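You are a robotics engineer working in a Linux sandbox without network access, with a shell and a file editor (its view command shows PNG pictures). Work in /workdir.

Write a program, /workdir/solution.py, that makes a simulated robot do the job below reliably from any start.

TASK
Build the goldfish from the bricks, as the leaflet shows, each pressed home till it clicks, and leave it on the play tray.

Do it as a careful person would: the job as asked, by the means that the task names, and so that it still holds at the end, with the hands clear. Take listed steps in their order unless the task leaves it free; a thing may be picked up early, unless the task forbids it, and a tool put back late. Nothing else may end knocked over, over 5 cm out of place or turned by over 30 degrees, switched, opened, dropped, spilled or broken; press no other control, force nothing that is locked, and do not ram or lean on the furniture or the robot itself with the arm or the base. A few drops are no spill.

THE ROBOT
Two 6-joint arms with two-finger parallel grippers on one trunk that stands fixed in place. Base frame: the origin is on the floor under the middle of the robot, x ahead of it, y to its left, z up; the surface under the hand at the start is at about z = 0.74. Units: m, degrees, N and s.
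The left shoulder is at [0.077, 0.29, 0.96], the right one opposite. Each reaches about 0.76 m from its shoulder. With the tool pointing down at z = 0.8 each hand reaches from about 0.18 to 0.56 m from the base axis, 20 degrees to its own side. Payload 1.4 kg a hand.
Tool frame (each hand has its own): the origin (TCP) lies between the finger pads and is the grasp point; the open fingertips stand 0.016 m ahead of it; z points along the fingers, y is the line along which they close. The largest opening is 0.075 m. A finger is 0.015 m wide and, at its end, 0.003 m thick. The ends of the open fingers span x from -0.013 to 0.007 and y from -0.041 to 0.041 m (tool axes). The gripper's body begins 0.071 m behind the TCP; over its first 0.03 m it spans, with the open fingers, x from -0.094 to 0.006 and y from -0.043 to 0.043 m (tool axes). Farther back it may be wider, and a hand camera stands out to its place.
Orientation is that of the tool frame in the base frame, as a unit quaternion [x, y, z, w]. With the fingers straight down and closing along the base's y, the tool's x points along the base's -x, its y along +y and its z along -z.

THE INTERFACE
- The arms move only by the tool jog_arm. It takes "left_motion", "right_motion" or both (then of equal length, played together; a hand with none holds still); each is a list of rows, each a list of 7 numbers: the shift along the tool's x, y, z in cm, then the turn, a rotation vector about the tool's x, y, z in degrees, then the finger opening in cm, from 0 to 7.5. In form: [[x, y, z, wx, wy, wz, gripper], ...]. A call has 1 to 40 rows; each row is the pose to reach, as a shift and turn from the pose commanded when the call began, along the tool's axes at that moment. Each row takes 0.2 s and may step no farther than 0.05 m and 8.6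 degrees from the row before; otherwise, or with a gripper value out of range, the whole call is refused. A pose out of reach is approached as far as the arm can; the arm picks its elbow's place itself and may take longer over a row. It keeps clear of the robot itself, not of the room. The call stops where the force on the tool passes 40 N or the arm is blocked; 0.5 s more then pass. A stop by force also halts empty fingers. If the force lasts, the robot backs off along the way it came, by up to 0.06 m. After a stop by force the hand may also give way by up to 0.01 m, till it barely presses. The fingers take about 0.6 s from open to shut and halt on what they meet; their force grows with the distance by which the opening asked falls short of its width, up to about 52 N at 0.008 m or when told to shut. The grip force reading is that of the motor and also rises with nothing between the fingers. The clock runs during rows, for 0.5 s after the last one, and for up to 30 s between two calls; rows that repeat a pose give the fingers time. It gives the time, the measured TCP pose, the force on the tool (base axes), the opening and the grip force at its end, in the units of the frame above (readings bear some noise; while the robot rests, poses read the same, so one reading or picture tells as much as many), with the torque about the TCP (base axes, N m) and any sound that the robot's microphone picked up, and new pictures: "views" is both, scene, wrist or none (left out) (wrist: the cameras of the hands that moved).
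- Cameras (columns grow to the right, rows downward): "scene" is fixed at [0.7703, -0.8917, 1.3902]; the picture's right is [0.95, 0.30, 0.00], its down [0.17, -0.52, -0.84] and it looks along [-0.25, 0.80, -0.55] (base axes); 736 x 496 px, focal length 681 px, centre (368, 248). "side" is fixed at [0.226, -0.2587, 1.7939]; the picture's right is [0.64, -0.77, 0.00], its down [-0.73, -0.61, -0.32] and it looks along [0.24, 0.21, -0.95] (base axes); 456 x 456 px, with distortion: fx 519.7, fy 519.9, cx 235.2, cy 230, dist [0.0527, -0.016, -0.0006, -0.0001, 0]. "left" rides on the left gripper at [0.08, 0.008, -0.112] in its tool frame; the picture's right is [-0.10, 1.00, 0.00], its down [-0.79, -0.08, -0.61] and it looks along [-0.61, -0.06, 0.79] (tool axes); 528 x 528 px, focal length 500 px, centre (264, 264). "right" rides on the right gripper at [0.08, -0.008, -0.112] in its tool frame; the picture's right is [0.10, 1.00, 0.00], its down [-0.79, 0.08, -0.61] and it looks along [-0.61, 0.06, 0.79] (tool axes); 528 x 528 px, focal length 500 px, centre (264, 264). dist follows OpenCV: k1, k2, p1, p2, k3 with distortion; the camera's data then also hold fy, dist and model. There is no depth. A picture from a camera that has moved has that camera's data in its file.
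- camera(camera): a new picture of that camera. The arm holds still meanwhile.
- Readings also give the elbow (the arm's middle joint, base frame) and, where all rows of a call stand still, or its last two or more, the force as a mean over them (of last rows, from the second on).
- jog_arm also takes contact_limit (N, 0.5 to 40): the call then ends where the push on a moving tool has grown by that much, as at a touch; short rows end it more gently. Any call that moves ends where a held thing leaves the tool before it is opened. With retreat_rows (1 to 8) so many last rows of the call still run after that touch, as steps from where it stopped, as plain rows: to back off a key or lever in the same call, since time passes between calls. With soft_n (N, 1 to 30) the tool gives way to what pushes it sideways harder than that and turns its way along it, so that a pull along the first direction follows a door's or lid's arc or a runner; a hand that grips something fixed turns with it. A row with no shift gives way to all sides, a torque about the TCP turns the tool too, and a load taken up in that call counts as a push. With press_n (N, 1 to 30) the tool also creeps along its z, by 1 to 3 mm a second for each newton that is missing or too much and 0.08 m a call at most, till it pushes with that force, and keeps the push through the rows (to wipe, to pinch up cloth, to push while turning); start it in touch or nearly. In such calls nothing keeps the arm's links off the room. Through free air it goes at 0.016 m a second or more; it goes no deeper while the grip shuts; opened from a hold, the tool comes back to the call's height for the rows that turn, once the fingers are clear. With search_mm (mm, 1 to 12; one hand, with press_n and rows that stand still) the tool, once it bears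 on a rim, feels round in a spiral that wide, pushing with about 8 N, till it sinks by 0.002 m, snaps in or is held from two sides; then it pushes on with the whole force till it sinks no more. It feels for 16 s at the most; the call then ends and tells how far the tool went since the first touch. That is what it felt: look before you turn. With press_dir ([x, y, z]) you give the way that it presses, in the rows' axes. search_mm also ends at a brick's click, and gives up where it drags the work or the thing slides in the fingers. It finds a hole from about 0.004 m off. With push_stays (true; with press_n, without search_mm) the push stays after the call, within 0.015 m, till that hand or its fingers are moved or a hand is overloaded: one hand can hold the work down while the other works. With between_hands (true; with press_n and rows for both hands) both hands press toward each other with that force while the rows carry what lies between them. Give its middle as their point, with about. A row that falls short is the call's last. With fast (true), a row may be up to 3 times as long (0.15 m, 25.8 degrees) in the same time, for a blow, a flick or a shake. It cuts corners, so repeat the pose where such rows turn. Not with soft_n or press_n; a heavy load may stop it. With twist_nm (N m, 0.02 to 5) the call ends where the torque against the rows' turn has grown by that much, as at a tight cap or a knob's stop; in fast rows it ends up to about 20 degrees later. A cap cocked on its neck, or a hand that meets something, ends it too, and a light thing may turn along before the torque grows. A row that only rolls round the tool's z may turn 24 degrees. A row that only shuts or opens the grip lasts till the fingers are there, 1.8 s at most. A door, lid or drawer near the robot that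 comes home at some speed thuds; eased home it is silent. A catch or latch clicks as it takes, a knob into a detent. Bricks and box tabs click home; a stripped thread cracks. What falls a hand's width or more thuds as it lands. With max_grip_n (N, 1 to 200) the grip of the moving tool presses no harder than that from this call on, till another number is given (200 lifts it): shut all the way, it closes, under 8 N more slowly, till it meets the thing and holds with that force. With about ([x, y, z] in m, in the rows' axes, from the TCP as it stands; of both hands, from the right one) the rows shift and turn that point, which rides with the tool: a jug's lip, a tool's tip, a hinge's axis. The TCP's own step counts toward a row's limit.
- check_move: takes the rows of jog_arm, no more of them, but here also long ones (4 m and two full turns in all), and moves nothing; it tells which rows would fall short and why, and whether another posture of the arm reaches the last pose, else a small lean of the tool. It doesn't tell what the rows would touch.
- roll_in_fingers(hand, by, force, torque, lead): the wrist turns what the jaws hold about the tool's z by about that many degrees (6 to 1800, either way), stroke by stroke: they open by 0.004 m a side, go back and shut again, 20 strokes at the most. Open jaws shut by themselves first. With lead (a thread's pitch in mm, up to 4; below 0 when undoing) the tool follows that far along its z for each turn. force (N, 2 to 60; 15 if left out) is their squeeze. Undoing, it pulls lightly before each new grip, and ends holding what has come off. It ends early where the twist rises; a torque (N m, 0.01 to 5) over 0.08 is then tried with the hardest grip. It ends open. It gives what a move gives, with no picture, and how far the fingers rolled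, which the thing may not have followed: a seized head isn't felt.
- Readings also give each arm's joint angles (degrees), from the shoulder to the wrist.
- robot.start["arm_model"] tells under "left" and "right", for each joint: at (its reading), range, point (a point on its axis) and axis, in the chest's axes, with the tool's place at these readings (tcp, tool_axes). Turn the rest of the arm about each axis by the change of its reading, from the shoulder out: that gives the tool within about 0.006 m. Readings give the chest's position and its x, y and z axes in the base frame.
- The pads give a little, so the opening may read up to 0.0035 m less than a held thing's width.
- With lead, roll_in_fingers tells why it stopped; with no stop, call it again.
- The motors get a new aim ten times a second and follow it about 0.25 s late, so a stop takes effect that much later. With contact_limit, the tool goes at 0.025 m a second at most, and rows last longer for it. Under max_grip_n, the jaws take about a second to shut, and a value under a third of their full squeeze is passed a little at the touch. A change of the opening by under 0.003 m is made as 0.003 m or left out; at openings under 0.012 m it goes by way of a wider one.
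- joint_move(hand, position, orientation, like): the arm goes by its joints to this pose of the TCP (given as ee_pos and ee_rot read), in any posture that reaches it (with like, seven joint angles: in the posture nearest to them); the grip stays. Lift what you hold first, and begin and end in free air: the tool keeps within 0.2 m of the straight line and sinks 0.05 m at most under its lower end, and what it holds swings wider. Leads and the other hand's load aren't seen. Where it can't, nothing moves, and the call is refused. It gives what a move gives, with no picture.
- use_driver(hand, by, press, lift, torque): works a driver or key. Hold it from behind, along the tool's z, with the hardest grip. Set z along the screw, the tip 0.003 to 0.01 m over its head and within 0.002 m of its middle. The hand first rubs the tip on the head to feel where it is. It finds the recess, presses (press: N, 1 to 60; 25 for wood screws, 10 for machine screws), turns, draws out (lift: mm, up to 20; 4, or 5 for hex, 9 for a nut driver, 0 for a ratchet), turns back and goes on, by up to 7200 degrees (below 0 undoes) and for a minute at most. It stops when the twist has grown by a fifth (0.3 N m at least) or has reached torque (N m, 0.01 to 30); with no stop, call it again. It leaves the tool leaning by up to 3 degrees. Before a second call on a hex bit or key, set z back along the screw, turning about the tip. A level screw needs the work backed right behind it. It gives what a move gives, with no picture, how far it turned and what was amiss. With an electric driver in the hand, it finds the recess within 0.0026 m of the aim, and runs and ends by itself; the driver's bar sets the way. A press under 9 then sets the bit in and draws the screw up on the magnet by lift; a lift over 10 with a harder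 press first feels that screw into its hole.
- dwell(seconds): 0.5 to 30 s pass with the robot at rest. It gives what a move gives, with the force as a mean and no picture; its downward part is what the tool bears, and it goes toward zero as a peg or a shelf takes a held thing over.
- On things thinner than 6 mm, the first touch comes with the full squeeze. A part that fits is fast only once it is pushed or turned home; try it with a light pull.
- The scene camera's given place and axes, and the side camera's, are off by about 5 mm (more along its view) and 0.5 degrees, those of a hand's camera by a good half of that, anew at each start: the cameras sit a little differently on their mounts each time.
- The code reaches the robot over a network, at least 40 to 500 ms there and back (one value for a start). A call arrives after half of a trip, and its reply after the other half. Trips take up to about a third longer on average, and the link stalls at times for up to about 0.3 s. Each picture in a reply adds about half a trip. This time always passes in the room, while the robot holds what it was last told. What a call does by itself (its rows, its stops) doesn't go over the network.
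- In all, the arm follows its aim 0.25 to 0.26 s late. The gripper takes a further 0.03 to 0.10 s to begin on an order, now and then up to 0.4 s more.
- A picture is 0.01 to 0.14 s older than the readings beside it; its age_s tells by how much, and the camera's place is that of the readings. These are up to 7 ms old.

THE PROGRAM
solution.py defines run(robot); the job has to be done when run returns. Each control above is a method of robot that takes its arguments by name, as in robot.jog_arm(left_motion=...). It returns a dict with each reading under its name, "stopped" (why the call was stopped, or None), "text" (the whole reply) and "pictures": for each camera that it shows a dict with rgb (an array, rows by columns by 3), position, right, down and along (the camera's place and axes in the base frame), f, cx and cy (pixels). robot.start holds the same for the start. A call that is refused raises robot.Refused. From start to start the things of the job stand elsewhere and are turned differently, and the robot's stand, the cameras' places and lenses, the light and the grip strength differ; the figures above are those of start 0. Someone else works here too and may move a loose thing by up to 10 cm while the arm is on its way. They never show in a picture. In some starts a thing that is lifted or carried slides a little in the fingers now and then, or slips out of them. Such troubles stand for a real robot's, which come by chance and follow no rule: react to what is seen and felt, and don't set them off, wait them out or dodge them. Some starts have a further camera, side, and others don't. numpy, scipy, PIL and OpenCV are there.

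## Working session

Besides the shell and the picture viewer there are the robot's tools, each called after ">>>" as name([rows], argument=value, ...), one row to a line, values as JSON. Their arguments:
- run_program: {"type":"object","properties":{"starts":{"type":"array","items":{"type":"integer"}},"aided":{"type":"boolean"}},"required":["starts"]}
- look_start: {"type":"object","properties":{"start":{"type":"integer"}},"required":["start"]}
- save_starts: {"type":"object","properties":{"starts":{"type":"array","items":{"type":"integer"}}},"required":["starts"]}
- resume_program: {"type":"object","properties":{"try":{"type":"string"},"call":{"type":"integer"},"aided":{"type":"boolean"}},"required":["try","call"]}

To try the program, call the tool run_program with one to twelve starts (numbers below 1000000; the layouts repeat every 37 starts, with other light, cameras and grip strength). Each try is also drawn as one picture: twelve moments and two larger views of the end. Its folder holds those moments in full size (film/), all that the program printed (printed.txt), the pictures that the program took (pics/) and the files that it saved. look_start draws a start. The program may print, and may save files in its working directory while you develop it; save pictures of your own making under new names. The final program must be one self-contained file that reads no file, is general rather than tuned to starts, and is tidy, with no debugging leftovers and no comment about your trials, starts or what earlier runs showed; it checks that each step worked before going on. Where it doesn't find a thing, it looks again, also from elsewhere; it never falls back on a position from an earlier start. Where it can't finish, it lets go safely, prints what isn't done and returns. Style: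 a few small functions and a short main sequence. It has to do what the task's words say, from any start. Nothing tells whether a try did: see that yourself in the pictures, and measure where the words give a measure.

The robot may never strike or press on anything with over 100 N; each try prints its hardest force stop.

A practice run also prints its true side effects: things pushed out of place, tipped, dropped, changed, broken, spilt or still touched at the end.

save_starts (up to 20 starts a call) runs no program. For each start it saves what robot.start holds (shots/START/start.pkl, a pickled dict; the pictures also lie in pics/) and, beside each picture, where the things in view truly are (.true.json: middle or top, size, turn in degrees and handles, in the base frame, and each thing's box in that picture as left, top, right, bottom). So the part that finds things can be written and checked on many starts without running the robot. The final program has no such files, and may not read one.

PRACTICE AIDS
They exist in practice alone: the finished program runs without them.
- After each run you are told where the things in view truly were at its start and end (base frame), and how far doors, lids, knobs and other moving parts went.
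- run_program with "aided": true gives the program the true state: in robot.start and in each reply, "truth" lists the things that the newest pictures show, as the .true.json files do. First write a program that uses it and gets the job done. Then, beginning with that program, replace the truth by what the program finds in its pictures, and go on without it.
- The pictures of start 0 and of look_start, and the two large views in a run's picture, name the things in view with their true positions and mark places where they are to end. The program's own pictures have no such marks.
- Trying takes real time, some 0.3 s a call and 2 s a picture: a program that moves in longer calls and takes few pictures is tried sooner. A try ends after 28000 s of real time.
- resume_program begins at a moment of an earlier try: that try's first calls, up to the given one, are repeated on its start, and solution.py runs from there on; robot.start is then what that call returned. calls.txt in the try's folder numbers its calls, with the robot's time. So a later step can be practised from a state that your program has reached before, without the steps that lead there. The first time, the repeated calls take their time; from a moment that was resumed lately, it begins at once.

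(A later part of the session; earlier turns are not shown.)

```bash
cd /workdir && wc -l src/* && cat build.sh && cat src/a_geom.py src/b_vision.py
```

```text
  203 src/a_geom.py
  198 src/b2_find.py
  174 src/b_vision.py
  227 src/c_arm.py
  243 src/d_plan.py
   64 src/e_scene.py
  191 src/f_job.py
  167 src/g_handle.py
  236 src/h_seat.py
  107 src/z_main.py
 1810 total
#!/bin/sh
# usage: build.sh [extra dev files]   -> solution.py ; dev/solution.py is the plain build for offline tests
cd /workdir; cat src/a_geom.py src/b_vision.py src/b2_find.py src/c_arm.py $(ls src/[d-z]*.py 2>/dev/null) > dev/solution.py; cat dev/solution.py "$@" > solution.py
"""Builds the brick goldfish on the blue base plate with two soft arms and their hand cameras."""
from contextlib import suppress
from functools import cache
from itertools import permutations, product

import cv2
import numpy as np
from numpy.linalg import inv, norm
from scipy.spatial.transform import Rotation

# ---------------------------------------------------------------- frames

UP = np.array([0.0, 0.0, 1.0])


def frame(rot=np.eye(3), pos=(0, 0, 0)):
    pose = np.eye(4)
    pose[:3, :3], pose[:3, 3] = rot, pos
    return pose


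def turn(axes, degrees):
    return Rotation.from_euler(axes, degrees, degrees=True).as_matrix()


def flat(x, y, z, yaw=0.0):
    return frame(turn('z', yaw), (x, y, z))


def twist(step):
    return frame(Rotation.from_rotvec(step[3:]).as_matrix(), step[:3])


def untwist(pose):
    return np.r_[pose[:3, 3], Rotation.from_matrix(pose[:3, :3]).as_rotvec()]


def apply(pose, points):
    return points @ pose[:3, :3].T + pose[:3, 3]


def raised(pose, height):
    return flat(0, 0, height) @ pose


def yaw_of(pose):
    return np.degrees(np.arctan2(pose[1, 0], pose[0, 0]))


def lean_of(pose):
    return np.degrees(np.arccos(np.clip(pose[2, 2], -1, 1)))


def unit(vector):
    return vector / norm(vector)


def wrap(angle, period=360.0):
    return (angle + period / 2) % period - period / 2


def segment(a, b, step=0.002):
    """Points on a straight edge, each with the edge's direction."""
    a, b = np.array(a, float), np.array(b, float)
    count = max(int(norm(b - a) / step), 1)
    along = (np.arange(count)[:, None] + 0.5) / count
    return np.hstack([a + along * (b - a), np.tile((b - a) / norm(b - a), (count, 1))])


def circle(x, y, z, radius, count):
    a = (np.arange(count) + 0.5) * 2 * np.pi / count
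    return np.stack([x + radius * np.cos(a), y + radius * np.sin(a), z + 0 * a,
                     -np.sin(a), np.cos(a), 0 * a], 1)


# ---------------------------------------------------------------- bricks

PITCH, PLATE, SEAM, FACETED = 0.016, 0.0064, 0.00025, 0.983
STUD_HEIGHT, STUD_RADIUS, STUD_BORE = 0.004, 0.00468, 0.00288
TRAY_TOP, TRAY_HALF = 0.744, np.array([0.317, 0.137])


class Shape:
    """A kind of brick. Origin: the middle of its underside; a slope runs down toward +x."""

    def __init__(self, colour, length, width, plates, form='box'):
        self.colour, self.length, self.width, self.form = colour, length, width, form
        self.name = f"{colour} {width}x{length} " + {'box': '', 'round': 'round ', 'slope': 'sloped '}[form] \
            + ('plate' if plates == 1 else 'brick')
        a, b, h = length * PITCH / 2 - SEAM, width * PITCH / 2 - SEAM, plates * PLATE
        a, b = (FACETED * a, FACETED * b) if form == 'round' else (a, b)
        self.height, self.extent = h, np.array([a, b, (h + STUD_HEIGHT) / 2])
        self.middle = self.extent * UP
        self.period = 360 if form == 'slope' else 180 if length > width else 90 if length > 1 else 30
        self.studs = np.array([((i - (length - 1) / 2) * PITCH, (j - (width - 1) / 2) * PITCH)
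                               for i in range(1 if form == 'slope' else length) for j in range(width)])
        self.cylinders = np.array([(x, y, STUD_RADIUS, h, h + STUD_HEIGHT) for x, y in self.studs]
                                  + [(0, 0, a, 0, h)] * (form == 'round'))
        edges, planes = [], []
        if form == 'round':
            edges += [circle(0, 0, z, a, 24 * length) for z in (0, h)]
            self.corners = np.vstack(edges)[::3, :3]
        else:
            front = [(a, PLATE), (PITCH - SEAM - a, h)] if form == 'slope' else [(a, h)]
            profile = [(-a, 0), (a, 0), *front, (-a, h)]
            planes += [(0, 1, 0, b), (0, -1, 0, b)]
            for (x0, z0), (x1, z1) in zip(profile, profile[1:] + profile[:1]):
                edges += [segment((x0, y, z0), (x1, y, z1)) for y in (-b, b)]
                edges.append(segment((x0, -b, z0), (x0, b, z0)))
                normal = np.array([z1 - z0, 0, x0 - x1]) / np.hypot(z1 - z0, x0 - x1)
                planes.append((*normal, normal @ (x0, 0, z0)))
            self.corners = np.array([(x, y, z) for x, z in profile for y in (-b, b)])
        for x, y in self.studs:
            edges += [circle(x, y, h + STUD_HEIGHT, STUD_RADIUS, 16), circle(x, y, h, STUD_RADIUS, 16),
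                      circle(x, y, h + STUD_HEIGHT, STUD_BORE, 16)]
        self.edges, self.planes = np.vstack(edges), np.array(planes)

    def outline(self, eye):
        """The fixed edges, and the flanks of the round parts as they show from `eye`."""
        x, y, radius, low, high = self.cylinders.T
        bearing = np.arctan2(eye[1] - y, eye[0] - x)
        spread = np.arccos(np.minimum(radius / np.hypot(eye[0] - x, eye[1] - y), 1))
        edges = [self.edges]
        for a in (bearing - spread, bearing + spread):
            for share in (np.arange(8) + 0.5) / 8:
                keep = (high - low > 0.005) | (int(share * 8) % 4 == 2)
                edges.append(np.stack([x + radius * np.cos(a), y + radius * np.sin(a),
                                       low + share * (high - low), 0 * a, 0 * a, 1 + 0 * a], 1)[keep])
        return np.vstack(edges)

    def hides(self, points, eye, grow):
        """Which of the points this brick, grown by `grow`, covers as seen from `eye`."""
        ray, (x, y, radius, low, high) = eye - points + 1e-9, self.cylinders.T
        dx, dy = points[:, :1] - x, points[:, 1:2] - y
        a, b = ray[:, :1] ** 2 + ray[:, 1:2] ** 2, dx * ray[:, :1] + dy * ray[:, 1:2]
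        root = np.sqrt(np.maximum(b * b - a * (dx * dx + dy * dy - (radius + grow) ** 2), 0))
        below, above = (low - grow - points[:, 2:]) / ray[:, 2:], (high + grow - points[:, 2:]) / ray[:, 2:]
        enter = np.maximum((-b - root) / a, np.minimum(below, above)).clip(0)
        leave = np.minimum((-b + root) / a, np.maximum(below, above)).clip(None, 1)
        hidden = (enter < leave).any(1)
        if len(self.planes):
            rate = ray @ self.planes[:, :3].T
            cross = (self.planes[:, 3] + grow - points @ self.planes[:, :3].T) / rate
            hidden |= np.where(rate < 0, cross, 0).max(1).clip(0) < np.where(rate > 0, cross, 1).min(1).clip(None, 1)
        return hidden

    def touches(self, points, grow):
        """Whether any of the points lies in this brick, grown by `grow`."""
        points = points[(np.abs(points - self.middle) < self.extent + grow).all(1)]
        if not len(points):
            return False
        x, y, radius, low, high = self.cylinders.T
        inside = (np.hypot(points[:, :1] - x, points[:, 1:2] - y) < radius + grow) \
            & (points[:, 2:] > low - grow) & (points[:, 2:] < high + grow)
        return inside.any() or (len(self.planes) > 0
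                                and (points @ self.planes[:, :3].T < self.planes[:, 3] + grow).all(1).any())


def squared(pose):
    """The pose without its lean, if that is slight."""
    return flat(*pose[:3, 3], yaw_of(pose)) if lean_of(pose) < 5 else pose


def on_table(pose):
    return flat(*pose[:2, 3], TRAY_TOP, yaw_of(pose))


def spins(shape, pose):
    """All poses in which the brick looks the same."""
    return np.array([pose @ flat(0, 0, 0, yaw) for yaw in range(0, 360, shape.period)])


BASE = Shape('blue', 10, 6, 1)
ORANGE_SLOPE = Shape('orange', 2, 2, 3, 'slope')
EYE = Shape('black', 1, 1, 3, 'round')


def seat(column, level, yaw=0.0, row=3.0):
    """A place on the base plate: the brick's middle in studs from the corner, its underside in plates."""
    return flat((column - 5) * PITCH, (row - 3) * PITCH, (level + 1) * PLATE, yaw)


LEAFLET = [
    (Shape('green', 2, 2, 3, 'round'), seat(2, 0)),
    (Shape('light blue', 3, 2, 3), seat(5.5, 0)),
    (Shape('green', 2, 2, 1, 'round'), seat(2, 3)),
    (Shape('white', 4, 2, 1), seat(5, 3)),
    (Shape('orange', 4, 2, 3), seat(3, 4)),
    (Shape('orange', 3, 2, 3), seat(6.5, 4)),
    (Shape('yellow', 4, 2, 1), seat(5, 7, 90)),
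    (Shape('orange', 4, 2, 1), seat(2, 7)),
    (Shape('orange', 3, 2, 1), seat(7.5, 7)),
    (ORANGE_SLOPE, seat(3, 8, 180)),
    (Shape('orange', 2, 2, 3), seat(5, 8)),
    (Shape('red', 2, 2, 3, 'slope'), seat(1, 8)),
    (Shape('white', 2, 1, 3), seat(6.5, 8, 90)),
    (EYE, seat(7.5, 8, row=2.5)),
    (EYE, seat(7.5, 8, row=3.5)),
    (Shape('red', 3, 2, 3, 'slope'), seat(4.5, 11, 180)),
    (ORANGE_SLOPE, seat(7, 11)),
]


# ---------------------------------------------------------------- fitting outlines to pictures

# A finger's rim in tool axes, y counted outward from its inner face: up the flared side, over the tip, down its back.
FINGER = np.array([(-28.5, 0.5, -10), (-6.6, 0.1, 15.9), (4.8, 0.1, 16), (5.5, 2.6, 16),
                   (5.7, 7.45, -11.4), (6.2, 14.7, -30)]) / 1000
FINGER_ROOT = np.array([(6.5, 30, -56), (-67, 30, -56), (-67, 0, -56), (6.5, 0, -56)]) / 1000
GRIPPER_ROW = 400
LOOSE, HELD = [0.01] * 3 + [0.1] * 3, [0.003] * 3 + [0.04] * 3
ACROSS_SIGHT = [0.003, 0.003, 0.00002, 0.0005, 0.0005, 0.04]


def merit_of(hit):
    return hit[1]


def finger(points, opening, side):
    return (points + (0, opening / 2, 0)) * (1, side, 1)


def camera_pose(picture):
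    axes = np.stack([picture['right'], picture['down'], picture['along']], 1)
    return frame(Rotation.from_matrix(axes).as_matrix(), picture['position'])


def sample(image, pixels):
    pixels = pixels.astype(np.float32)
    return cv2.remap(image, pixels[..., 0], pixels[..., 1], cv2.INTER_LINEAR)


class View:
    """A picture with its camera's pose, its colour gradients and the part of it that isn't covered."""

    def __init__(self, picture, pose=None):
        self.rgb, self.focal = np.ascontiguousarray(picture['rgb']), picture['f']
        self.centre = np.array([picture['cx'], picture['cy']]) - 0.5
        self.pose = camera_pose(picture) if pose is None else pose
        light = cv2.GaussianBlur(np.log(self.rgb.astype(np.float32) + 20), (0, 0), 0.9)
        self.gx, self.gy = cv2.Sobel(light, -1, 1, 0, scale=1 / 8), cv2.Sobel(light, -1, 0, 1, scale=1 / 8)
        self.free = np.zeros(self.rgb.shape[:2], np.uint8)
        self.free[4:-4, 4:-4] = 1
        self.slants = None

    def pixels(self, points):
        """Where points given in the camera's axes show."""
        return points[..., :2] / np.maximum(points[..., 2:], 0.01) * self.focal + self.centre

    def show(self, points):
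        return self.pixels(apply(inv(self.pose), points))

    def ray(self, pixel):
        return self.pose[:3, :3] @ np.r_[(pixel - self.centre) / self.focal, 1]

    def grounded(self, pose):
        """The pose moved along the line of sight till it lies flat on the tray."""
        ray = (pose - self.pose)[:3, 3]
        return on_table(frame(pos=ray * (TRAY_TOP - pose[2, 3]) / ray[2]) @ pose)

    def cover_hand(self, mount, opening):
        self.free[GRIPPER_ROW:] = 0
        for side in (1, -1):
            for piece in (FINGER[:5], np.r_[FINGER[[0, 4, 5]], FINGER_ROOT]):
                corners = self.pixels(apply(inv(mount), finger(piece, opening, side)))
                hull = cv2.convexHull(np.round(corners).astype(np.int32))
                cv2.fillConvexPoly(self.free, hull, 0)
                cv2.polylines(self.free, [hull], True, 0, 7)

    def edge_maps(self):
        """For eight directions, how clearly an edge facing that way runs through each pixel."""
        if self.slants is None:
            maps = []
            for angle in np.arange(8, dtype=np.float32) * np.float32(np.pi / 8):
                c, s = np.cos(angle), np.sin(angle)
                clear = (norm(self.gx * c + self.gy * s, axis=2) - norm(self.gx * s - self.gy * c, axis=2)).clip(0)
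                maps.append(np.where(self.free, cv2.GaussianBlur(clear / (clear + 0.03), (0, 0), 1.2), 0.1))
            self.slants = np.array(maps, np.float32)
        return self.slants


def visible_edges(view, parts, pose, others=()):
    """Edge points of the parts, in the axes of `pose`, that neither they nor the others hide."""
    eye, edges = apply(inv(pose), view.pose[:3, 3]), []
    for shape, place in parts:
        own = shape.outline(apply(inv(place), eye))
        edges.append(np.hstack([apply(place, own[:, :3]), own[:, 3:] @ place[:3, :3].T]))
    edges = np.vstack(edges)
    edges = edges[sample(view.free, view.show(apply(pose, edges[:, :3]))[None])[0] > 0]
    screens = [(shape, inv(place), -0.0002) for shape, place in parts]
    for shape, into, grow in screens + [(shape, inv(place) @ pose, 0.001) for shape, place in others]:
        edges = edges[~shape.hides(apply(into, edges[:, :3]), apply(into, eye), grow)]
    return edges


def project(view, edges, pose):
    into = inv(view.pose) @ pose
    points = apply(into, edges[:, :3])
    pixels = view.pixels(points)
    along = view.pixels(points + 1e-4 * edges[:, 3:] @ into[:3, :3].T) - pixels
    return points, pixels, along[:, ::-1] * (1, -1) / (norm(along, axis=1)[:, None] + 1e-12)


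def nearest_edges(view, pixels, normals, spread):
    """How far along each normal the picture has a like edge, and how well that one agrees."""
    offsets = np.arange(-np.ceil(2.5 * spread) - 1, np.ceil(2.5 * spread) + 1.01, 0.5)
    spots = pixels[:, None] + offsets[:, None] * normals[:, None]
    gx, gy = sample(view.gx, spots), sample(view.gy, spots)
    nx, ny = normals.astype(np.float32).T[:, :, None, None]
    across, along = norm(gx * nx + gy * ny, axis=2), norm(gx * ny - gy * nx, axis=2)
    clear = (across - along).clip(0)[:, 1:-1]
    peak = (across[:, 1:-1] >= across[:, :-2]) & (across[:, 1:-1] > across[:, 2:])
    merit = peak * clear / (clear + 0.05) * np.exp(-0.5 * (offsets[1:-1] / spread) ** 2)
    rows, best = np.arange(len(pixels)), merit.argmax(1)
    a, b, c = (across[rows, best + k] for k in range(3))
    return offsets[best + 1] + 0.25 * np.clip((a - c) / (a - 2 * b + c - 1e-9), -1, 1), merit[rows, best]


def snap(view, edges_at, pose, doubt, prior=None, spreads=(3, 3, 2, 2, 1.5, 1.5, 1, 1, 1, 1)):
    """Pulls a pose onto the picture's edges. `doubt`: how far it may be from the prior (m, rad; own axes)."""
    prior, stiffness = pose if prior is None else prior, np.diag(np.asarray(doubt, float) ** -2)
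    for count, spread in enumerate(spreads):
        if count % 4 == 0:
            edges = edges_at(pose)
        if len(edges) < 20:
            return pose, 0.0
        points, pixels, normals = project(view, edges, pose)
        shift, weight = nearest_edges(view, pixels, normals, spread)
        pull = np.c_[normals, -(normals * points[:, :2]).sum(1) / points[:, 2]] * view.focal / points[:, 2:]
        pull = pull @ view.pose[:3, :3].T @ pose[:3, :3]
        rates = np.c_[pull, np.cross(edges[:, :3], pull)]
        pose = pose @ twist(np.linalg.solve((rates.T * weight) @ rates + stiffness,
                                            (rates.T * weight) @ shift - stiffness @ untwist(inv(prior) @ pose)))
    return pose, float(weight.mean())


def slide(view, edges, pose, reach):
    """The pose shifted across the picture by up to `reach` pixels to where its edges agree best."""
    if len(edges) < 20:
        return pose, 0.0
    points, pixels, normals = project(view, edges[::len(edges) // 700 + 1], pose)
    maps = np.pad(view.edge_maps(), ((0, 0), (reach, reach), (reach, reach)), constant_values=0.1)
    slants = np.round(np.arctan2(normals[:, 1], normals[:, 0]) / np.pi * 8).astype(int) % 8
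    size, total = 2 * reach + 1, 0
    for (x, y), slant in zip(np.round(pixels).astype(int).clip(0, np.array(view.free.shape[::-1]) - 1), slants):
        total = total + maps[slant, y:y + size, x:x + size]
    y, x = np.unravel_index(total.argmax(), total.shape)
    shift = view.pose[:3, :2] @ (x - reach, y - reach) * points[:, 2].mean() / view.focal
    return frame(pos=shift) @ pose, float(total[y, x]) / len(pixels)


def fit(view, parts, pose, doubt, others=(), reach=0, yaws=(0,), depths=(1,)):
    """The pose of a group of bricks near the given one, and how well the picture agrees (0 to 1)."""
    def edges_at(place):
        return visible_edges(view, parts, place, others)

    start = pose
    if reach:
        eye = view.pose[:3, 3]
        guesses = [frame(pos=(pose[:3, 3] - eye) * (depth - 1)) @ pose @ flat(0, 0, 0, yaw)
                   for yaw in yaws for depth in depths]
        start = max((slide(view, edges_at(guess), guess, reach) for guess in guesses), key=merit_of)[0]
    return snap(view, edges_at, start, doubt, prior=pose)


def alone(shape):
    return [(shape, np.eye(4))]


def calibrate(view, tool, opening):
    """The camera's true place on the hand, from where the fingers show in its picture."""
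    rims = [finger(FINGER, opening, side) for side in (1, -1)]
    edges = np.vstack([segment(a, b, 0.001) for rim in rims for a, b in zip(rim, rim[1:])])
    guesses = [frame(pos=view.pose[:3, 2] * depth) @ tool for depth in np.arange(-3, 4) * 0.003]
    start = max((slide(view, edges, guess, 30) for guess in guesses), key=merit_of)[0]
    seen, merit = snap(view, lambda _: edges, start, [0.003] * 3 + [0.004] * 3, prior=tool)
    return inv(seen) @ view.pose, merit
```

```bash
cd /workdir && cat src/b2_find.py src/c_arm.py
```

```text
# ---------------------------------------------------------------- finding things

# Range of hue and least saturation, with the tray taken as neutral grey.
HUES = {'red': (-15, 12, 0.4), 'orange': (12, 32, 0.48), 'yellow': (32, 55, 0.58), 'green': (95, 165, 0.25),
        'light blue': (175, 212, 0.2), 'blue': (212, 245, 0.3)}
PATCHY = ('white', 'black')  # Shade or glare makes parts of these look like the tray.
TRAY_CORNERS = np.array([(1, 1, 0), (-1, 1, 0), (-1, -1, 0), (1, -1, 0)]) * (*TRAY_HALF, 0)
HOPS = [flat(i * PITCH, j * PITCH, 0) for i, j in product((0, -1, 1), repeat=2)]


class Brick:
    """A loose brick, with how surely it was recognised."""

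    def __init__(self, shape, pose, score=1.0):
        self.shape, self.pose, self.score = shape, pose, score

    def astray(self):
        return lean_of(self.pose) > 10 or self.pose[2, 3] > TRAY_TOP + 0.006


def from_above(view):
    """The picture as a camera straight over the table would show things that lie on it."""
    size, height, focal = np.array([400, 240]), 10.0, 2500.0
    pose = frame(np.array([[0, 1, 0], [1, 0, 0], [0, 0, -1]]), (0.5, 0, TRAY_TOP + height))
    corners = apply(flat(0.5, 0, TRAY_TOP), TRAY_CORNERS)
    wanted = apply(inv(pose), corners)[:, :2] / height * focal + size / 2 - 0.5
    warp = cv2.getPerspectiveTransform(np.float32(view.show(corners)), np.float32(wanted))
    rgb = cv2.warpPerspective(cv2.GaussianBlur(view.rgb, (0, 0), 0.7), warp, size, borderMode=cv2.BORDER_REPLICATE)
    above = View({'rgb': rgb, 'f': focal, 'cx': size[0] / 2, 'cy': size[1] / 2}, pose)
    above.free = cv2.warpPerspective(view.free, warp, size)
    return above


def find_tray(view):
    """The tray's pose, its y axis pointing away from the robot, and how clearly its rim shows."""
    above = from_above(view)
    rim = np.vstack([segment(a, b, 0.008) for a, b in zip(TRAY_CORNERS, np.roll(TRAY_CORNERS, 1, 0))])
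    hits = (slide(above, rim, flat(0.5, 0, TRAY_TOP, yaw), 80) for yaw in np.arange(-150, -30, 1.0))
    return max(hits, key=merit_of)


def silhouette(view, points, grow=0):
    mask, hull = np.zeros_like(view.free), cv2.convexHull(np.round(view.show(points)).astype(np.int32))
    cv2.fillConvexPoly(mask, hull, 1)
    return cv2.polylines(mask, [hull], True, 1, 2 * grow + 1)


def colour_masks(view, tray):
    """For each brick colour, the pixels that have it."""
    rgb = cv2.GaussianBlur(view.rgb, (0, 0), 1)
    grid = np.mgrid[-0.9:0.9:60j, -0.85:0.85:25j, 0:1].reshape(3, -1).T * (*TRAY_HALF, 0)
    spots = view.show(apply(tray, grid))[None]
    shades = sample(rgb, spots)[sample(view.free, spots) > 0] + 1.0
    shades = shades[shades.max(1) < 1.6 * shades.min(1)]
    grey = np.median(shades, 0) if len(shades) > 10 else np.array([155, 143, 131])
    hue, saturation, value = cv2.split(cv2.cvtColor((rgb / grey).astype(np.float32), cv2.COLOR_RGB2HSV))
    hue = (hue + 60) % 360 - 60
    masks = {name: (low < hue) & (hue <= high) & (saturation > least) for name, (low, high, least) in HUES.items()}
    neutral = ((saturation < 0.2) & (view.free > 0)).astype(np.float32)
    window = (int(30 / max(view.pose[2, 3] - TRAY_TOP, 0.1)),) * 2
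    around = cv2.blur(value * neutral, window) / (cv2.blur(neutral, window) + 1e-6)
    masks['white'] = (saturation < 0.17) & (value > 1.17 * around)
    masks['black'] = (saturation < 0.4) & (value < 0.58 * around)
    masks = {name: cv2.morphologyEx(np.uint8(mask) & view.free, cv2.MORPH_OPEN, np.ones((3, 3)))
             for name, mask in masks.items()}
    return {name: cv2.morphologyEx(mask, cv2.MORPH_CLOSE, np.ones((7, 7) if name in PATCHY else (3, 3)))
            for name, mask in masks.items()}


def overlays(view, blob, shape, rotations, floor=TRAY_TOP, veiled=0):
    """For each rotation, the brick's pose on the floor that covers the blob best, and the share of it explained."""
    left, top, width, height = cv2.boundingRect(blob)
    eye, pad = view.pose[:3, 3], max(width, height, 100) // 2
    field = np.where(blob, 1, (veiled - 1.0) * (0.1 if shape.colour in PATCHY else 1)) * view.free
    field = np.pad(np.float32(field), pad)[top:top + height + 2 * pad, left:left + width + 2 * pad]

    def under(pixel, rotation):
        ray, level = view.ray(pixel), floor + np.abs(rotation[2]) @ shape.extent
        return frame(rotation, eye + ray * (level - eye[2]) / min(ray[2], -0.05) - rotation @ shape.middle)

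    middle = np.array([left + width / 2, top + height / 2])
    for rotation in rotations:
        corners = view.show(apply(under(middle, rotation), shape.corners))
        size = np.ceil(np.ptp(corners, axis=0)[::-1]).astype(int) + 1
        if (size <= field.shape).all():
            stamp = np.zeros(size, np.float32)
            cv2.fillConvexPoly(stamp, cv2.convexHull(np.round(corners - corners.min(0)).astype(np.int32)), 1)
            _, best, _, spot = cv2.minMaxLoc(cv2.matchTemplate(field, stamp, cv2.TM_CCORR))
            yield best / blob.sum(), under(middle + spot + (left - pad, top - pad) - corners.min(0), rotation)


def explain(view, guesses, thorough=False):
    """The likeliest brick, or None, given guesses of how much of a blob a shape explains at a pose."""
    guesses = sorted((guess for guess in guesses if guess[0] > 0.15), key=lambda guess: -guess[0])
    guesses = [(*slide(view, visible_edges(view, alone(shape), pose), pose, 16 if shape.colour in PATCHY else 6),
                share, shape) for share, pose, shape in guesses[:600 if thorough else 48] if share > guesses[0][0] - 0.3]
    bricks = []
    for pose, _, share, shape in sorted(guesses, key=lambda guess: -guess[1] * (guess[2] + 0.5))[:20 if thorough else 6]:
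        pose, merit = fit(view, alone(shape), pose, LOOSE if thorough else [0.004] * 3 + [0.015, 0.015, 0.1])
        bricks.append(Brick(shape, pose, merit * (share + 0.5)))
    return max(bricks, key=lambda brick: brick.score, default=None)


def upright(shape):
    return [turn('z', yaw) for yaw in ([0] if shape is EYE else np.arange(0, shape.period, 3 if shape is BASE else 7.5))]


@cache
def tumbled(shape):
    """Rotations, about 15 degrees apart, for all the ways in which a brick may have come to lie."""
    found = []
    for lean in range(0, 181, 15):
        count = 1 if shape is EYE else max(round(shape.period / 90 * np.ceil(5.9 * np.sin(np.radians(lean % 180)))), 1)
        found += [(yaw, lean, spin * shape.period / count) for yaw in range(0, 360, 12) for spin in range(count)]
    return turn('ZYZ', found)


def blobs_of(view, mask):
    """The patches of a mask that show whole."""
    for contour in cv2.findContours(mask, cv2.RETR_EXTERNAL, cv2.CHAIN_APPROX_SIMPLE)[0]:
        blob = cv2.drawContours(np.zeros_like(mask), [contour], 0, 1, -1)
        if blob.sum() > 60 and (cv2.dilate(blob, np.ones((9, 9))) > view.free).sum() <= 25:
            yield blob


def detect(view, mask, shapes):
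    """The bricks of these shapes that a colour's mask shows upright on the table."""
    bricks, blobs = [], list(blobs_of(view, mask))
    while blobs and shapes:
        blob = blobs.pop()
        brick = explain(view, [(*guess, shape) for shape in shapes for guess in overlays(view, blob, shape, upright(shape))])
        if brick and brick.score > 0.52:
            bricks.append(brick)
            rest = np.uint8(blob > silhouette(view, apply(brick.pose, brick.shape.corners), 4))
            if 0.25 < rest.sum() / blob.sum() < 0.85:
                blobs += blobs_of(view, rest)
    return bricks


def detect_stray(view, mask, shape, things):
    """What a colour's mask shows of a brick that lies any way round, on the table or on the known things."""
    veiled, eye = np.zeros_like(mask), view.pose[:3, 3]
    for other, pose in things:
        outline = silhouette(view, apply(pose, other.edges[:, :3]), 3) * (other is not BASE)
        veiled, mask = veiled | outline, mask & (1 - outline * (other.colour == shape.colour))
    for blob in blobs_of(view, cv2.morphologyEx(mask, cv2.MORPH_OPEN, np.ones((5, 5)))):
        ray = view.ray(cv2.findNonZero(blob).mean((0, 1)))
        way = [eye + ray * (height - eye[2]) / min(ray[2], -0.05) for height in TRAY_TOP + np.arange(0.12, 0.02, -0.018)]
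        floors = [point[2] - shape.extent[2] for point in way if not clear_of(things, point[None], 0.018)]
        guesses = [(*guess, shape) for floor in [TRAY_TOP] + floors
                   for guess in overlays(view, blob, shape, tumbled(shape), floor, veiled)]
        brick = explain(view, guesses, thorough=True)
        if brick and brick.score > 0.56:
            yield brick


def likeness(view, masks, parts, pose, others=()):
    """The share of the picture that has the colour which the parts at this pose give it, less the share that hasn't."""
    votes, masks = np.zeros(view.free.shape, np.int8), {**masks, 'light blue': masks['light blue'] | masks['blue']}
    for shape, place in parts:
        covered = silhouette(view, apply(pose @ place, shape.corners)) > 0
        np.copyto(votes, masks[shape.colour].view(np.int8) * 2 - 1 if shape.colour in HUES else 0, where=covered)
    for shape, place in others:
        votes[silhouette(view, apply(place, shape.edges[:, :3])) > 0] = 0
    return (votes * view.free).mean()


def fit_model(view, masks, parts, guess, others=(), trust=0.7):
    """Like `fit`, for the base plate with its bricks. Edges fit about as well a stud farther on, so colours decide."""
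    pose, merit = fit(view, parts, guess, LOOSE, others, 30, (-3, 0, 3))
    for _ in range(6):
        hop = max(HOPS, key=lambda hop: likeness(view, masks, parts, pose @ hop, others)
                  - trust * norm((pose @ hop - guess)[:2, 3]))
        if hop is HOPS[0]:
            break
        hit = fit(view, parts, pose @ hop, LOOSE, others, 6)
        if hit[1] < 0.97 * merit:
            break
        pose, merit = hit
    return pose, merit


def find_model(view, tray, parts, others=()):
    """The pose of the base plate with these bricks on it, anywhere near the tray, and how well the picture agrees."""
    masks = colour_masks(view, tray)
    blue = masks['blue'] & silhouette(view, apply(tray, TRAY_CORNERS * (1.2, 1.4, 1)))
    count, labels = cv2.connectedComponents(cv2.dilate(blue, np.ones((15, 15))))
    sizes = np.bincount(labels[blue > 0], minlength=count)
    if sizes.max() < 300:
        return None, 0.0
    points = cv2.findNonZero(blue & (sizes[labels] > 0.2 * sizes.max()))
    blob = cv2.fillConvexPoly(np.zeros_like(blue), cv2.convexHull(points), 1)
    guesses = sorted(overlays(view, blob, BASE, upright(BASE)), key=lambda guess: -guess[0])[:2]
    hits = [fit_model(view, masks, parts, pose, others, trust=0)
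            for _, guess in guesses for pose in spins(BASE, guess)[:len(parts)]]
    return max(hits, key=lambda hit: hit[1] * likeness(view, masks, parts, hit[0], others), default=(None, 0.0))


# ---------------------------------------------------------------- the arms

HANDS = ('left', 'right')
ROOT = {'left': np.array([0.06, 0.3, 0.96]), 'right': np.array([0.06, -0.3, 0.96])}
UPPER_ARM, FOREARM, WRIST, HAND = 0.264, 0.2522, 0.0741, 0.1662
FINGER_SET, SHOULDER_SET, ELBOW_SET, FINGERTIP = 0.044, 0.02, np.radians(13.76), 0.016
# Joints, in degrees: bearing, shoulder, elbow, wrist pitch, wrist side, roll.
LOWEST, HIGHEST = np.array([-140, -60, 20, -87, -87, -117]), np.array([140, 117, 170, 87, 87, 117])
RESERVE = np.array([10, 10, 17, 6, 15, 12])
STIFFNESS = np.array([80, 75, 75, 10, 10, 10])
LAG = np.array([0.28, 0.65, 0.5, 0.45, 0.6, 0.35])
RUN_UP = np.array([0, 2.2, 0, 2.0, 2.4, 2.0])
WIDEST = 0.075


class Trouble(Exception):
    """A step didn't work out."""


class Stopped(Trouble):
    """The robot ended a move by itself."""


def forward(hand, joints):
    bearing, shoulder, elbow, pitch, side, roll = np.radians(joints)
    out = np.array([np.cos(bearing), np.sin(bearing), 0])

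    def link(angle):
        return np.sin(angle) * out + np.cos(angle) * UP

    total = shoulder + elbow + pitch
    z = np.cos(side) * link(total) + np.sin(side) * np.array([-out[1], out[0], 0])
    x = np.cos(roll) * link(total + np.pi / 2) + np.sin(roll) * np.cross(z, link(total + np.pi / 2))
    wrist = ROOT[hand] + SHOULDER_SET * out + UPPER_ARM * link(shoulder) \
        + FOREARM * link(shoulder + elbow - ELBOW_SET) + WRIST * link(total)
    return frame(np.stack([x, np.cross(z, x), z], 1), wrist + HAND * z + FINGER_SET * x)


def inverse(hand, poses):
    """Joints for one or many tool poses; beyond reach, those of the stretched arm."""
    x, z = poses[..., :3, 0], poses[..., :3, 2]
    wrist = poses[..., :3, 3] - FINGER_SET * x - HAND * z - ROOT[hand]
    bearing = np.arctan2(wrist[..., 1], wrist[..., 0])
    c, s = np.cos(bearing), np.sin(bearing)
    (x_out, x_side, x_up), (z_out, z_side, z_up), (out, _, up) = (
        (v[..., 0] * c + v[..., 1] * s, v[..., 1] * c - v[..., 0] * s, v[..., 2]) for v in (x, z, wrist))
    total, side = np.arctan2(z_out, z_up) % (2 * np.pi), np.arcsin(np.clip(z_side, -1, 1))
    out, up = out - SHOULDER_SET - WRIST * np.sin(total), up - WRIST * np.cos(total)
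    length = np.clip(np.hypot(out, up), 0.05, UPPER_ARM + FOREARM - 0.0012)
    elbow = np.arccos((length ** 2 - UPPER_ARM ** 2 - FOREARM ** 2) / (2 * UPPER_ARM * FOREARM)) + ELBOW_SET
    shoulder = np.arctan2(out, up) - np.arccos((UPPER_ARM ** 2 + length ** 2 - FOREARM ** 2) / (2 * UPPER_ARM * length))
    roll = np.arctan2(x_side / np.cos(side), x_out * np.cos(total) - x_up * np.sin(total))
    return np.degrees(np.stack([bearing, shoulder, elbow, total - shoulder - elbow, side, roll], -1))


def leeway(hand, poses):
    """How far the joints keep from their limits, as a share of what they should keep in reserve."""
    joints = inverse(hand, poses)
    return (np.minimum(joints - LOWEST, HIGHEST - joints) / RESERVE).min(-1)


def jacobian(hand, joints, point):
    """How a point that rides with the tool shifts, and how the tool turns, for each radian of each joint."""
    here, columns = inv(forward(hand, joints)), []
    for step in np.eye(6) * 0.01:
        change = forward(hand, joints + step) @ here
        columns.append(np.r_[apply(change, point) - point, untwist(change)[3:]] / np.radians(0.01))
    return np.array(columns).T


def pointing(yaw, tilt):
    """Fingers down, the camera looking toward `yaw`, then tilted so that they point that way too."""
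    return turn('ZY', [yaw, -tilt]) @ np.diag([-1.0, 1.0, -1.0])


def between(hand, start, end, stride):
    """Even steps in the joints, none of which shifts the tool by much more than `stride`."""
    step = untwist(inv(forward(hand, start)) @ forward(hand, end))
    count = int(max(norm(step[:3]), norm(step[3:]) / 3, np.abs(end - start).max() / 200) / stride) + 1
    return [start + (end - start) * k / count for k in range(1, count + 1)]


class Arm:
    """One arm. Its poses are the readings, put right by what its camera has shown against the base plate."""

    def __init__(self, robot, hand):
        self.robot, self.hand, self.reply = robot, hand, robot.start
        self.error, self.offset, self.mount = np.eye(3), np.zeros(3), np.eye(4)
        self.command, self.adrift, self.lags = self.joints(), False, np.array([LAG, LAG])
        self.opening, self.load, self.clicks = WIDEST, None, 0

    def value(self, name):
        return self.reply[f'{self.hand}_{name}']

    def width(self):
        return self.value('grip_width')

    def reading(self):
        return frame(Rotation.from_quat(self.value('ee_rot')).as_matrix(), self.value('ee_pos'))

    def joints(self):
        return inverse(self.hand, self.reading())

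    def swing(self, poses):
        x, y = poses[..., :2, 3].reshape(-1, 2).mean(0) - ROOT[self.hand][:2]
        return np.array([(x, -y, 0), (y, x, 0), (0, 0, np.hypot(x, y))]) / np.hypot(x, y)

    def tool(self, joints=None):
        pose = frame(pos=self.offset) @ (self.reading() if joints is None else forward(self.hand, joints))
        return frame(self.swing(pose) @ self.error @ self.swing(pose).T @ pose[:3, :3], pose[:3, 3])

    def as_read(self, poses):
        """What the readings would be with the tool at one or many poses."""
        read, swing = poses.copy(), self.swing(poses)
        read[..., :3, :3] = swing @ self.error.T @ swing.T @ poses[..., :3, :3]
        read[..., :3, 3] -= self.offset
        return read

    def joints_for(self, pose):
        return inverse(self.hand, self.as_read(pose)).clip(LOWEST, HIGHEST)

    def level(self, pose, yaw=None):
        """Learns from the base plate, which lies flat on the tray but was seen at `pose`; returns where it is then."""
        seen, swing = inv(self.tool()) @ pose, self.swing(self.tool())
        fix = turn('z', yaw_of(pose) if yaw is None else yaw) @ pose[:3, :3].T
        self.error = swing.T @ fix @ swing @ self.error
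        self.offset[2] += TRAY_TOP - (self.tool() @ seen)[2, 3]
        return self.tool() @ seen

    def carried(self):
        return [(self.load.shape, self.tool() @ self.load.pose)] if self.load else []

    def view(self):
        picture = (self.reply.get('pictures') or {}).get(self.hand) \
            or self.robot.camera(camera=self.hand)['pictures'][self.hand]
        view = View(picture, self.tool() @ self.mount)
        view.cover_hand(self.mount, self.width())
        return view

    def reset(self):
        """In free air: makes the commanded pose, from which all rows count, a known one."""
        self.command, self.adrift = self.joints().clip(LOWEST + 1, HIGHEST - 1), False
        pose = forward(self.hand, self.command)
        self.reply = self.robot.joint_move(hand=self.hand, position=pose[:3, 3].tolist(),
                                           orientation=Rotation.from_matrix(pose[:3, :3]).as_quat().tolist())

    def play(self, path, opening=None, look=False):
        """Commands the joint positions one after another, in as many rows and calls as they need."""
        self.opening = self.opening if opening is None else float(np.clip(opening, 0, WIDEST))
        path = np.clip([self.command, *path], LOWEST, HIGHEST)
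        path = [joints for start, end in zip(path, path[1:]) for joints in between(self.hand, start, end, 0.04)]
        while path:
            batch, path, back = path[:40], path[40:], inv(forward(self.hand, self.command))
            steps = [untwist(back @ forward(self.hand, joints)) for joints in batch]
            rows = [np.r_[step[:3] * 100, np.degrees(step[3:]), self.opening * 100].tolist() for step in steps]
            options = {'views': 'wrist'} if look and not path else {}
            self.reply = self.robot.jog_arm(**{f'{self.hand}_motion': rows}, **options)
            self.command = batch[-1]
            heard = ' '.join(line for line in self.reply['text'].splitlines() if line.startswith('heard'))
            self.clicks += heard.count('click') - heard.count('pop')
            if self.reply['stopped']:
                self.command, self.adrift = self.joints(), True
                raise Stopped(f"the {self.hand} arm was stopped: {self.reply['stopped']}")

    def glide(self, path, opening=None, look=False, stride=0.032):
        """Moves through the joint positions, leading each joint by as much as its friction holds it back."""
        at, lead, rows, commands = self.joints(), np.zeros(6), [], []
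        for start, end in zip([at, *path], path):
            steps = [start, *between(self.hand, start, end, stride)]
            rows += [*steps[1:-1], 0.35 * steps[-2] + 0.65 * end, end]
        for joints in rows + rows[-1:]:
            moving = np.abs(joints - at) > 0.15
            lead, at = np.where(moving, LAG * np.sign(joints - at), lead), np.where(moving, joints, at)
            commands.append(joints + lead)
        self.play(commands, opening, look)

    def move(self, *poses, opening=None, look=False):
        self.glide([self.joints_for(pose) for pose in poses], opening, look, stride=0.014)

    def grip(self, opening):
        """Works the fingers once the arm bears on nothing; returns how wide they stand then."""
        if np.abs(self.command - self.joints()).max() > 2:
            self.relax()
        with suppress(Stopped):
            self.play([self.joints()] * 4, opening)
        return self.width()

    def axes(self):
        """As rows: outward in the plane of the arm, across that plane, and up."""
        return turn('z', self.joints()[0]).T

    def rates(self, point):
        """How a point shifts (m) and the tool turns (degrees) in these axes, for each degree of each joint."""
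        shift, spin = np.split(jacobian(self.hand, self.joints(), point - self.offset), 2)
        return np.vstack([np.radians(self.axes() @ shift), self.axes() @ spin])

    def nudge(self, turns, sides):
        """Turns joints by less than they stick: each backs off to the given side and comes in with a run-up."""
        sides, goal, which = sides * (turns != 0), self.joints() + turns, (np.int8(sides > 0), range(6))
        self.play([goal + sides * (share * RUN_UP - self.lags[which]) for share in (1, 0.7, 0.3, 0, 0)], look=True)
        short = np.clip(sides * (self.joints() - goal), -0.3, 0.3)
        self.lags[which] = np.clip(self.lags[which] + 0.3 * short, 0.4 * LAG, 1.6 * LAG)

    def bear(self, point, shift, force):
        """Shifts a point within the plane of the arm and then pushes there; both are given as (outward, up)."""
        rates, turns = self.rates(point), np.zeros(6)
        turns[1:4] = np.linalg.solve(rates[[0, 2, 4], 1:4], [*shift, 0])
        there = self.joints() + turns
        push = np.degrees(np.degrees(force @ rates[[0, 2]]) / STIFFNESS)
        if shift[1]:
            there += LAG * np.clip(turns / 0.3, -1, 1)
            path = [*np.linspace(self.command, there, 4)[1:], there + push / 2]
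        else:
            path = np.linspace(self.command, there + push, 5)[1:-1]
        self.play([*path, there + push, there + push], look=True)

    def press(self, pose, point, force):
        """Holds the tool to a pose while it pushes straight down at a point."""
        goal = self.joints_for(pose) - np.degrees(np.degrees(force * self.rates(point)[2]) / STIFFNESS)
        with suppress(Stopped):
            self.play([*np.linspace(self.command, goal, 5)[1:], goal], look=True)

    def relax(self):
        with suppress(Stopped):
            self.play(np.linspace(self.command, self.joints(), 3)[1:])
```

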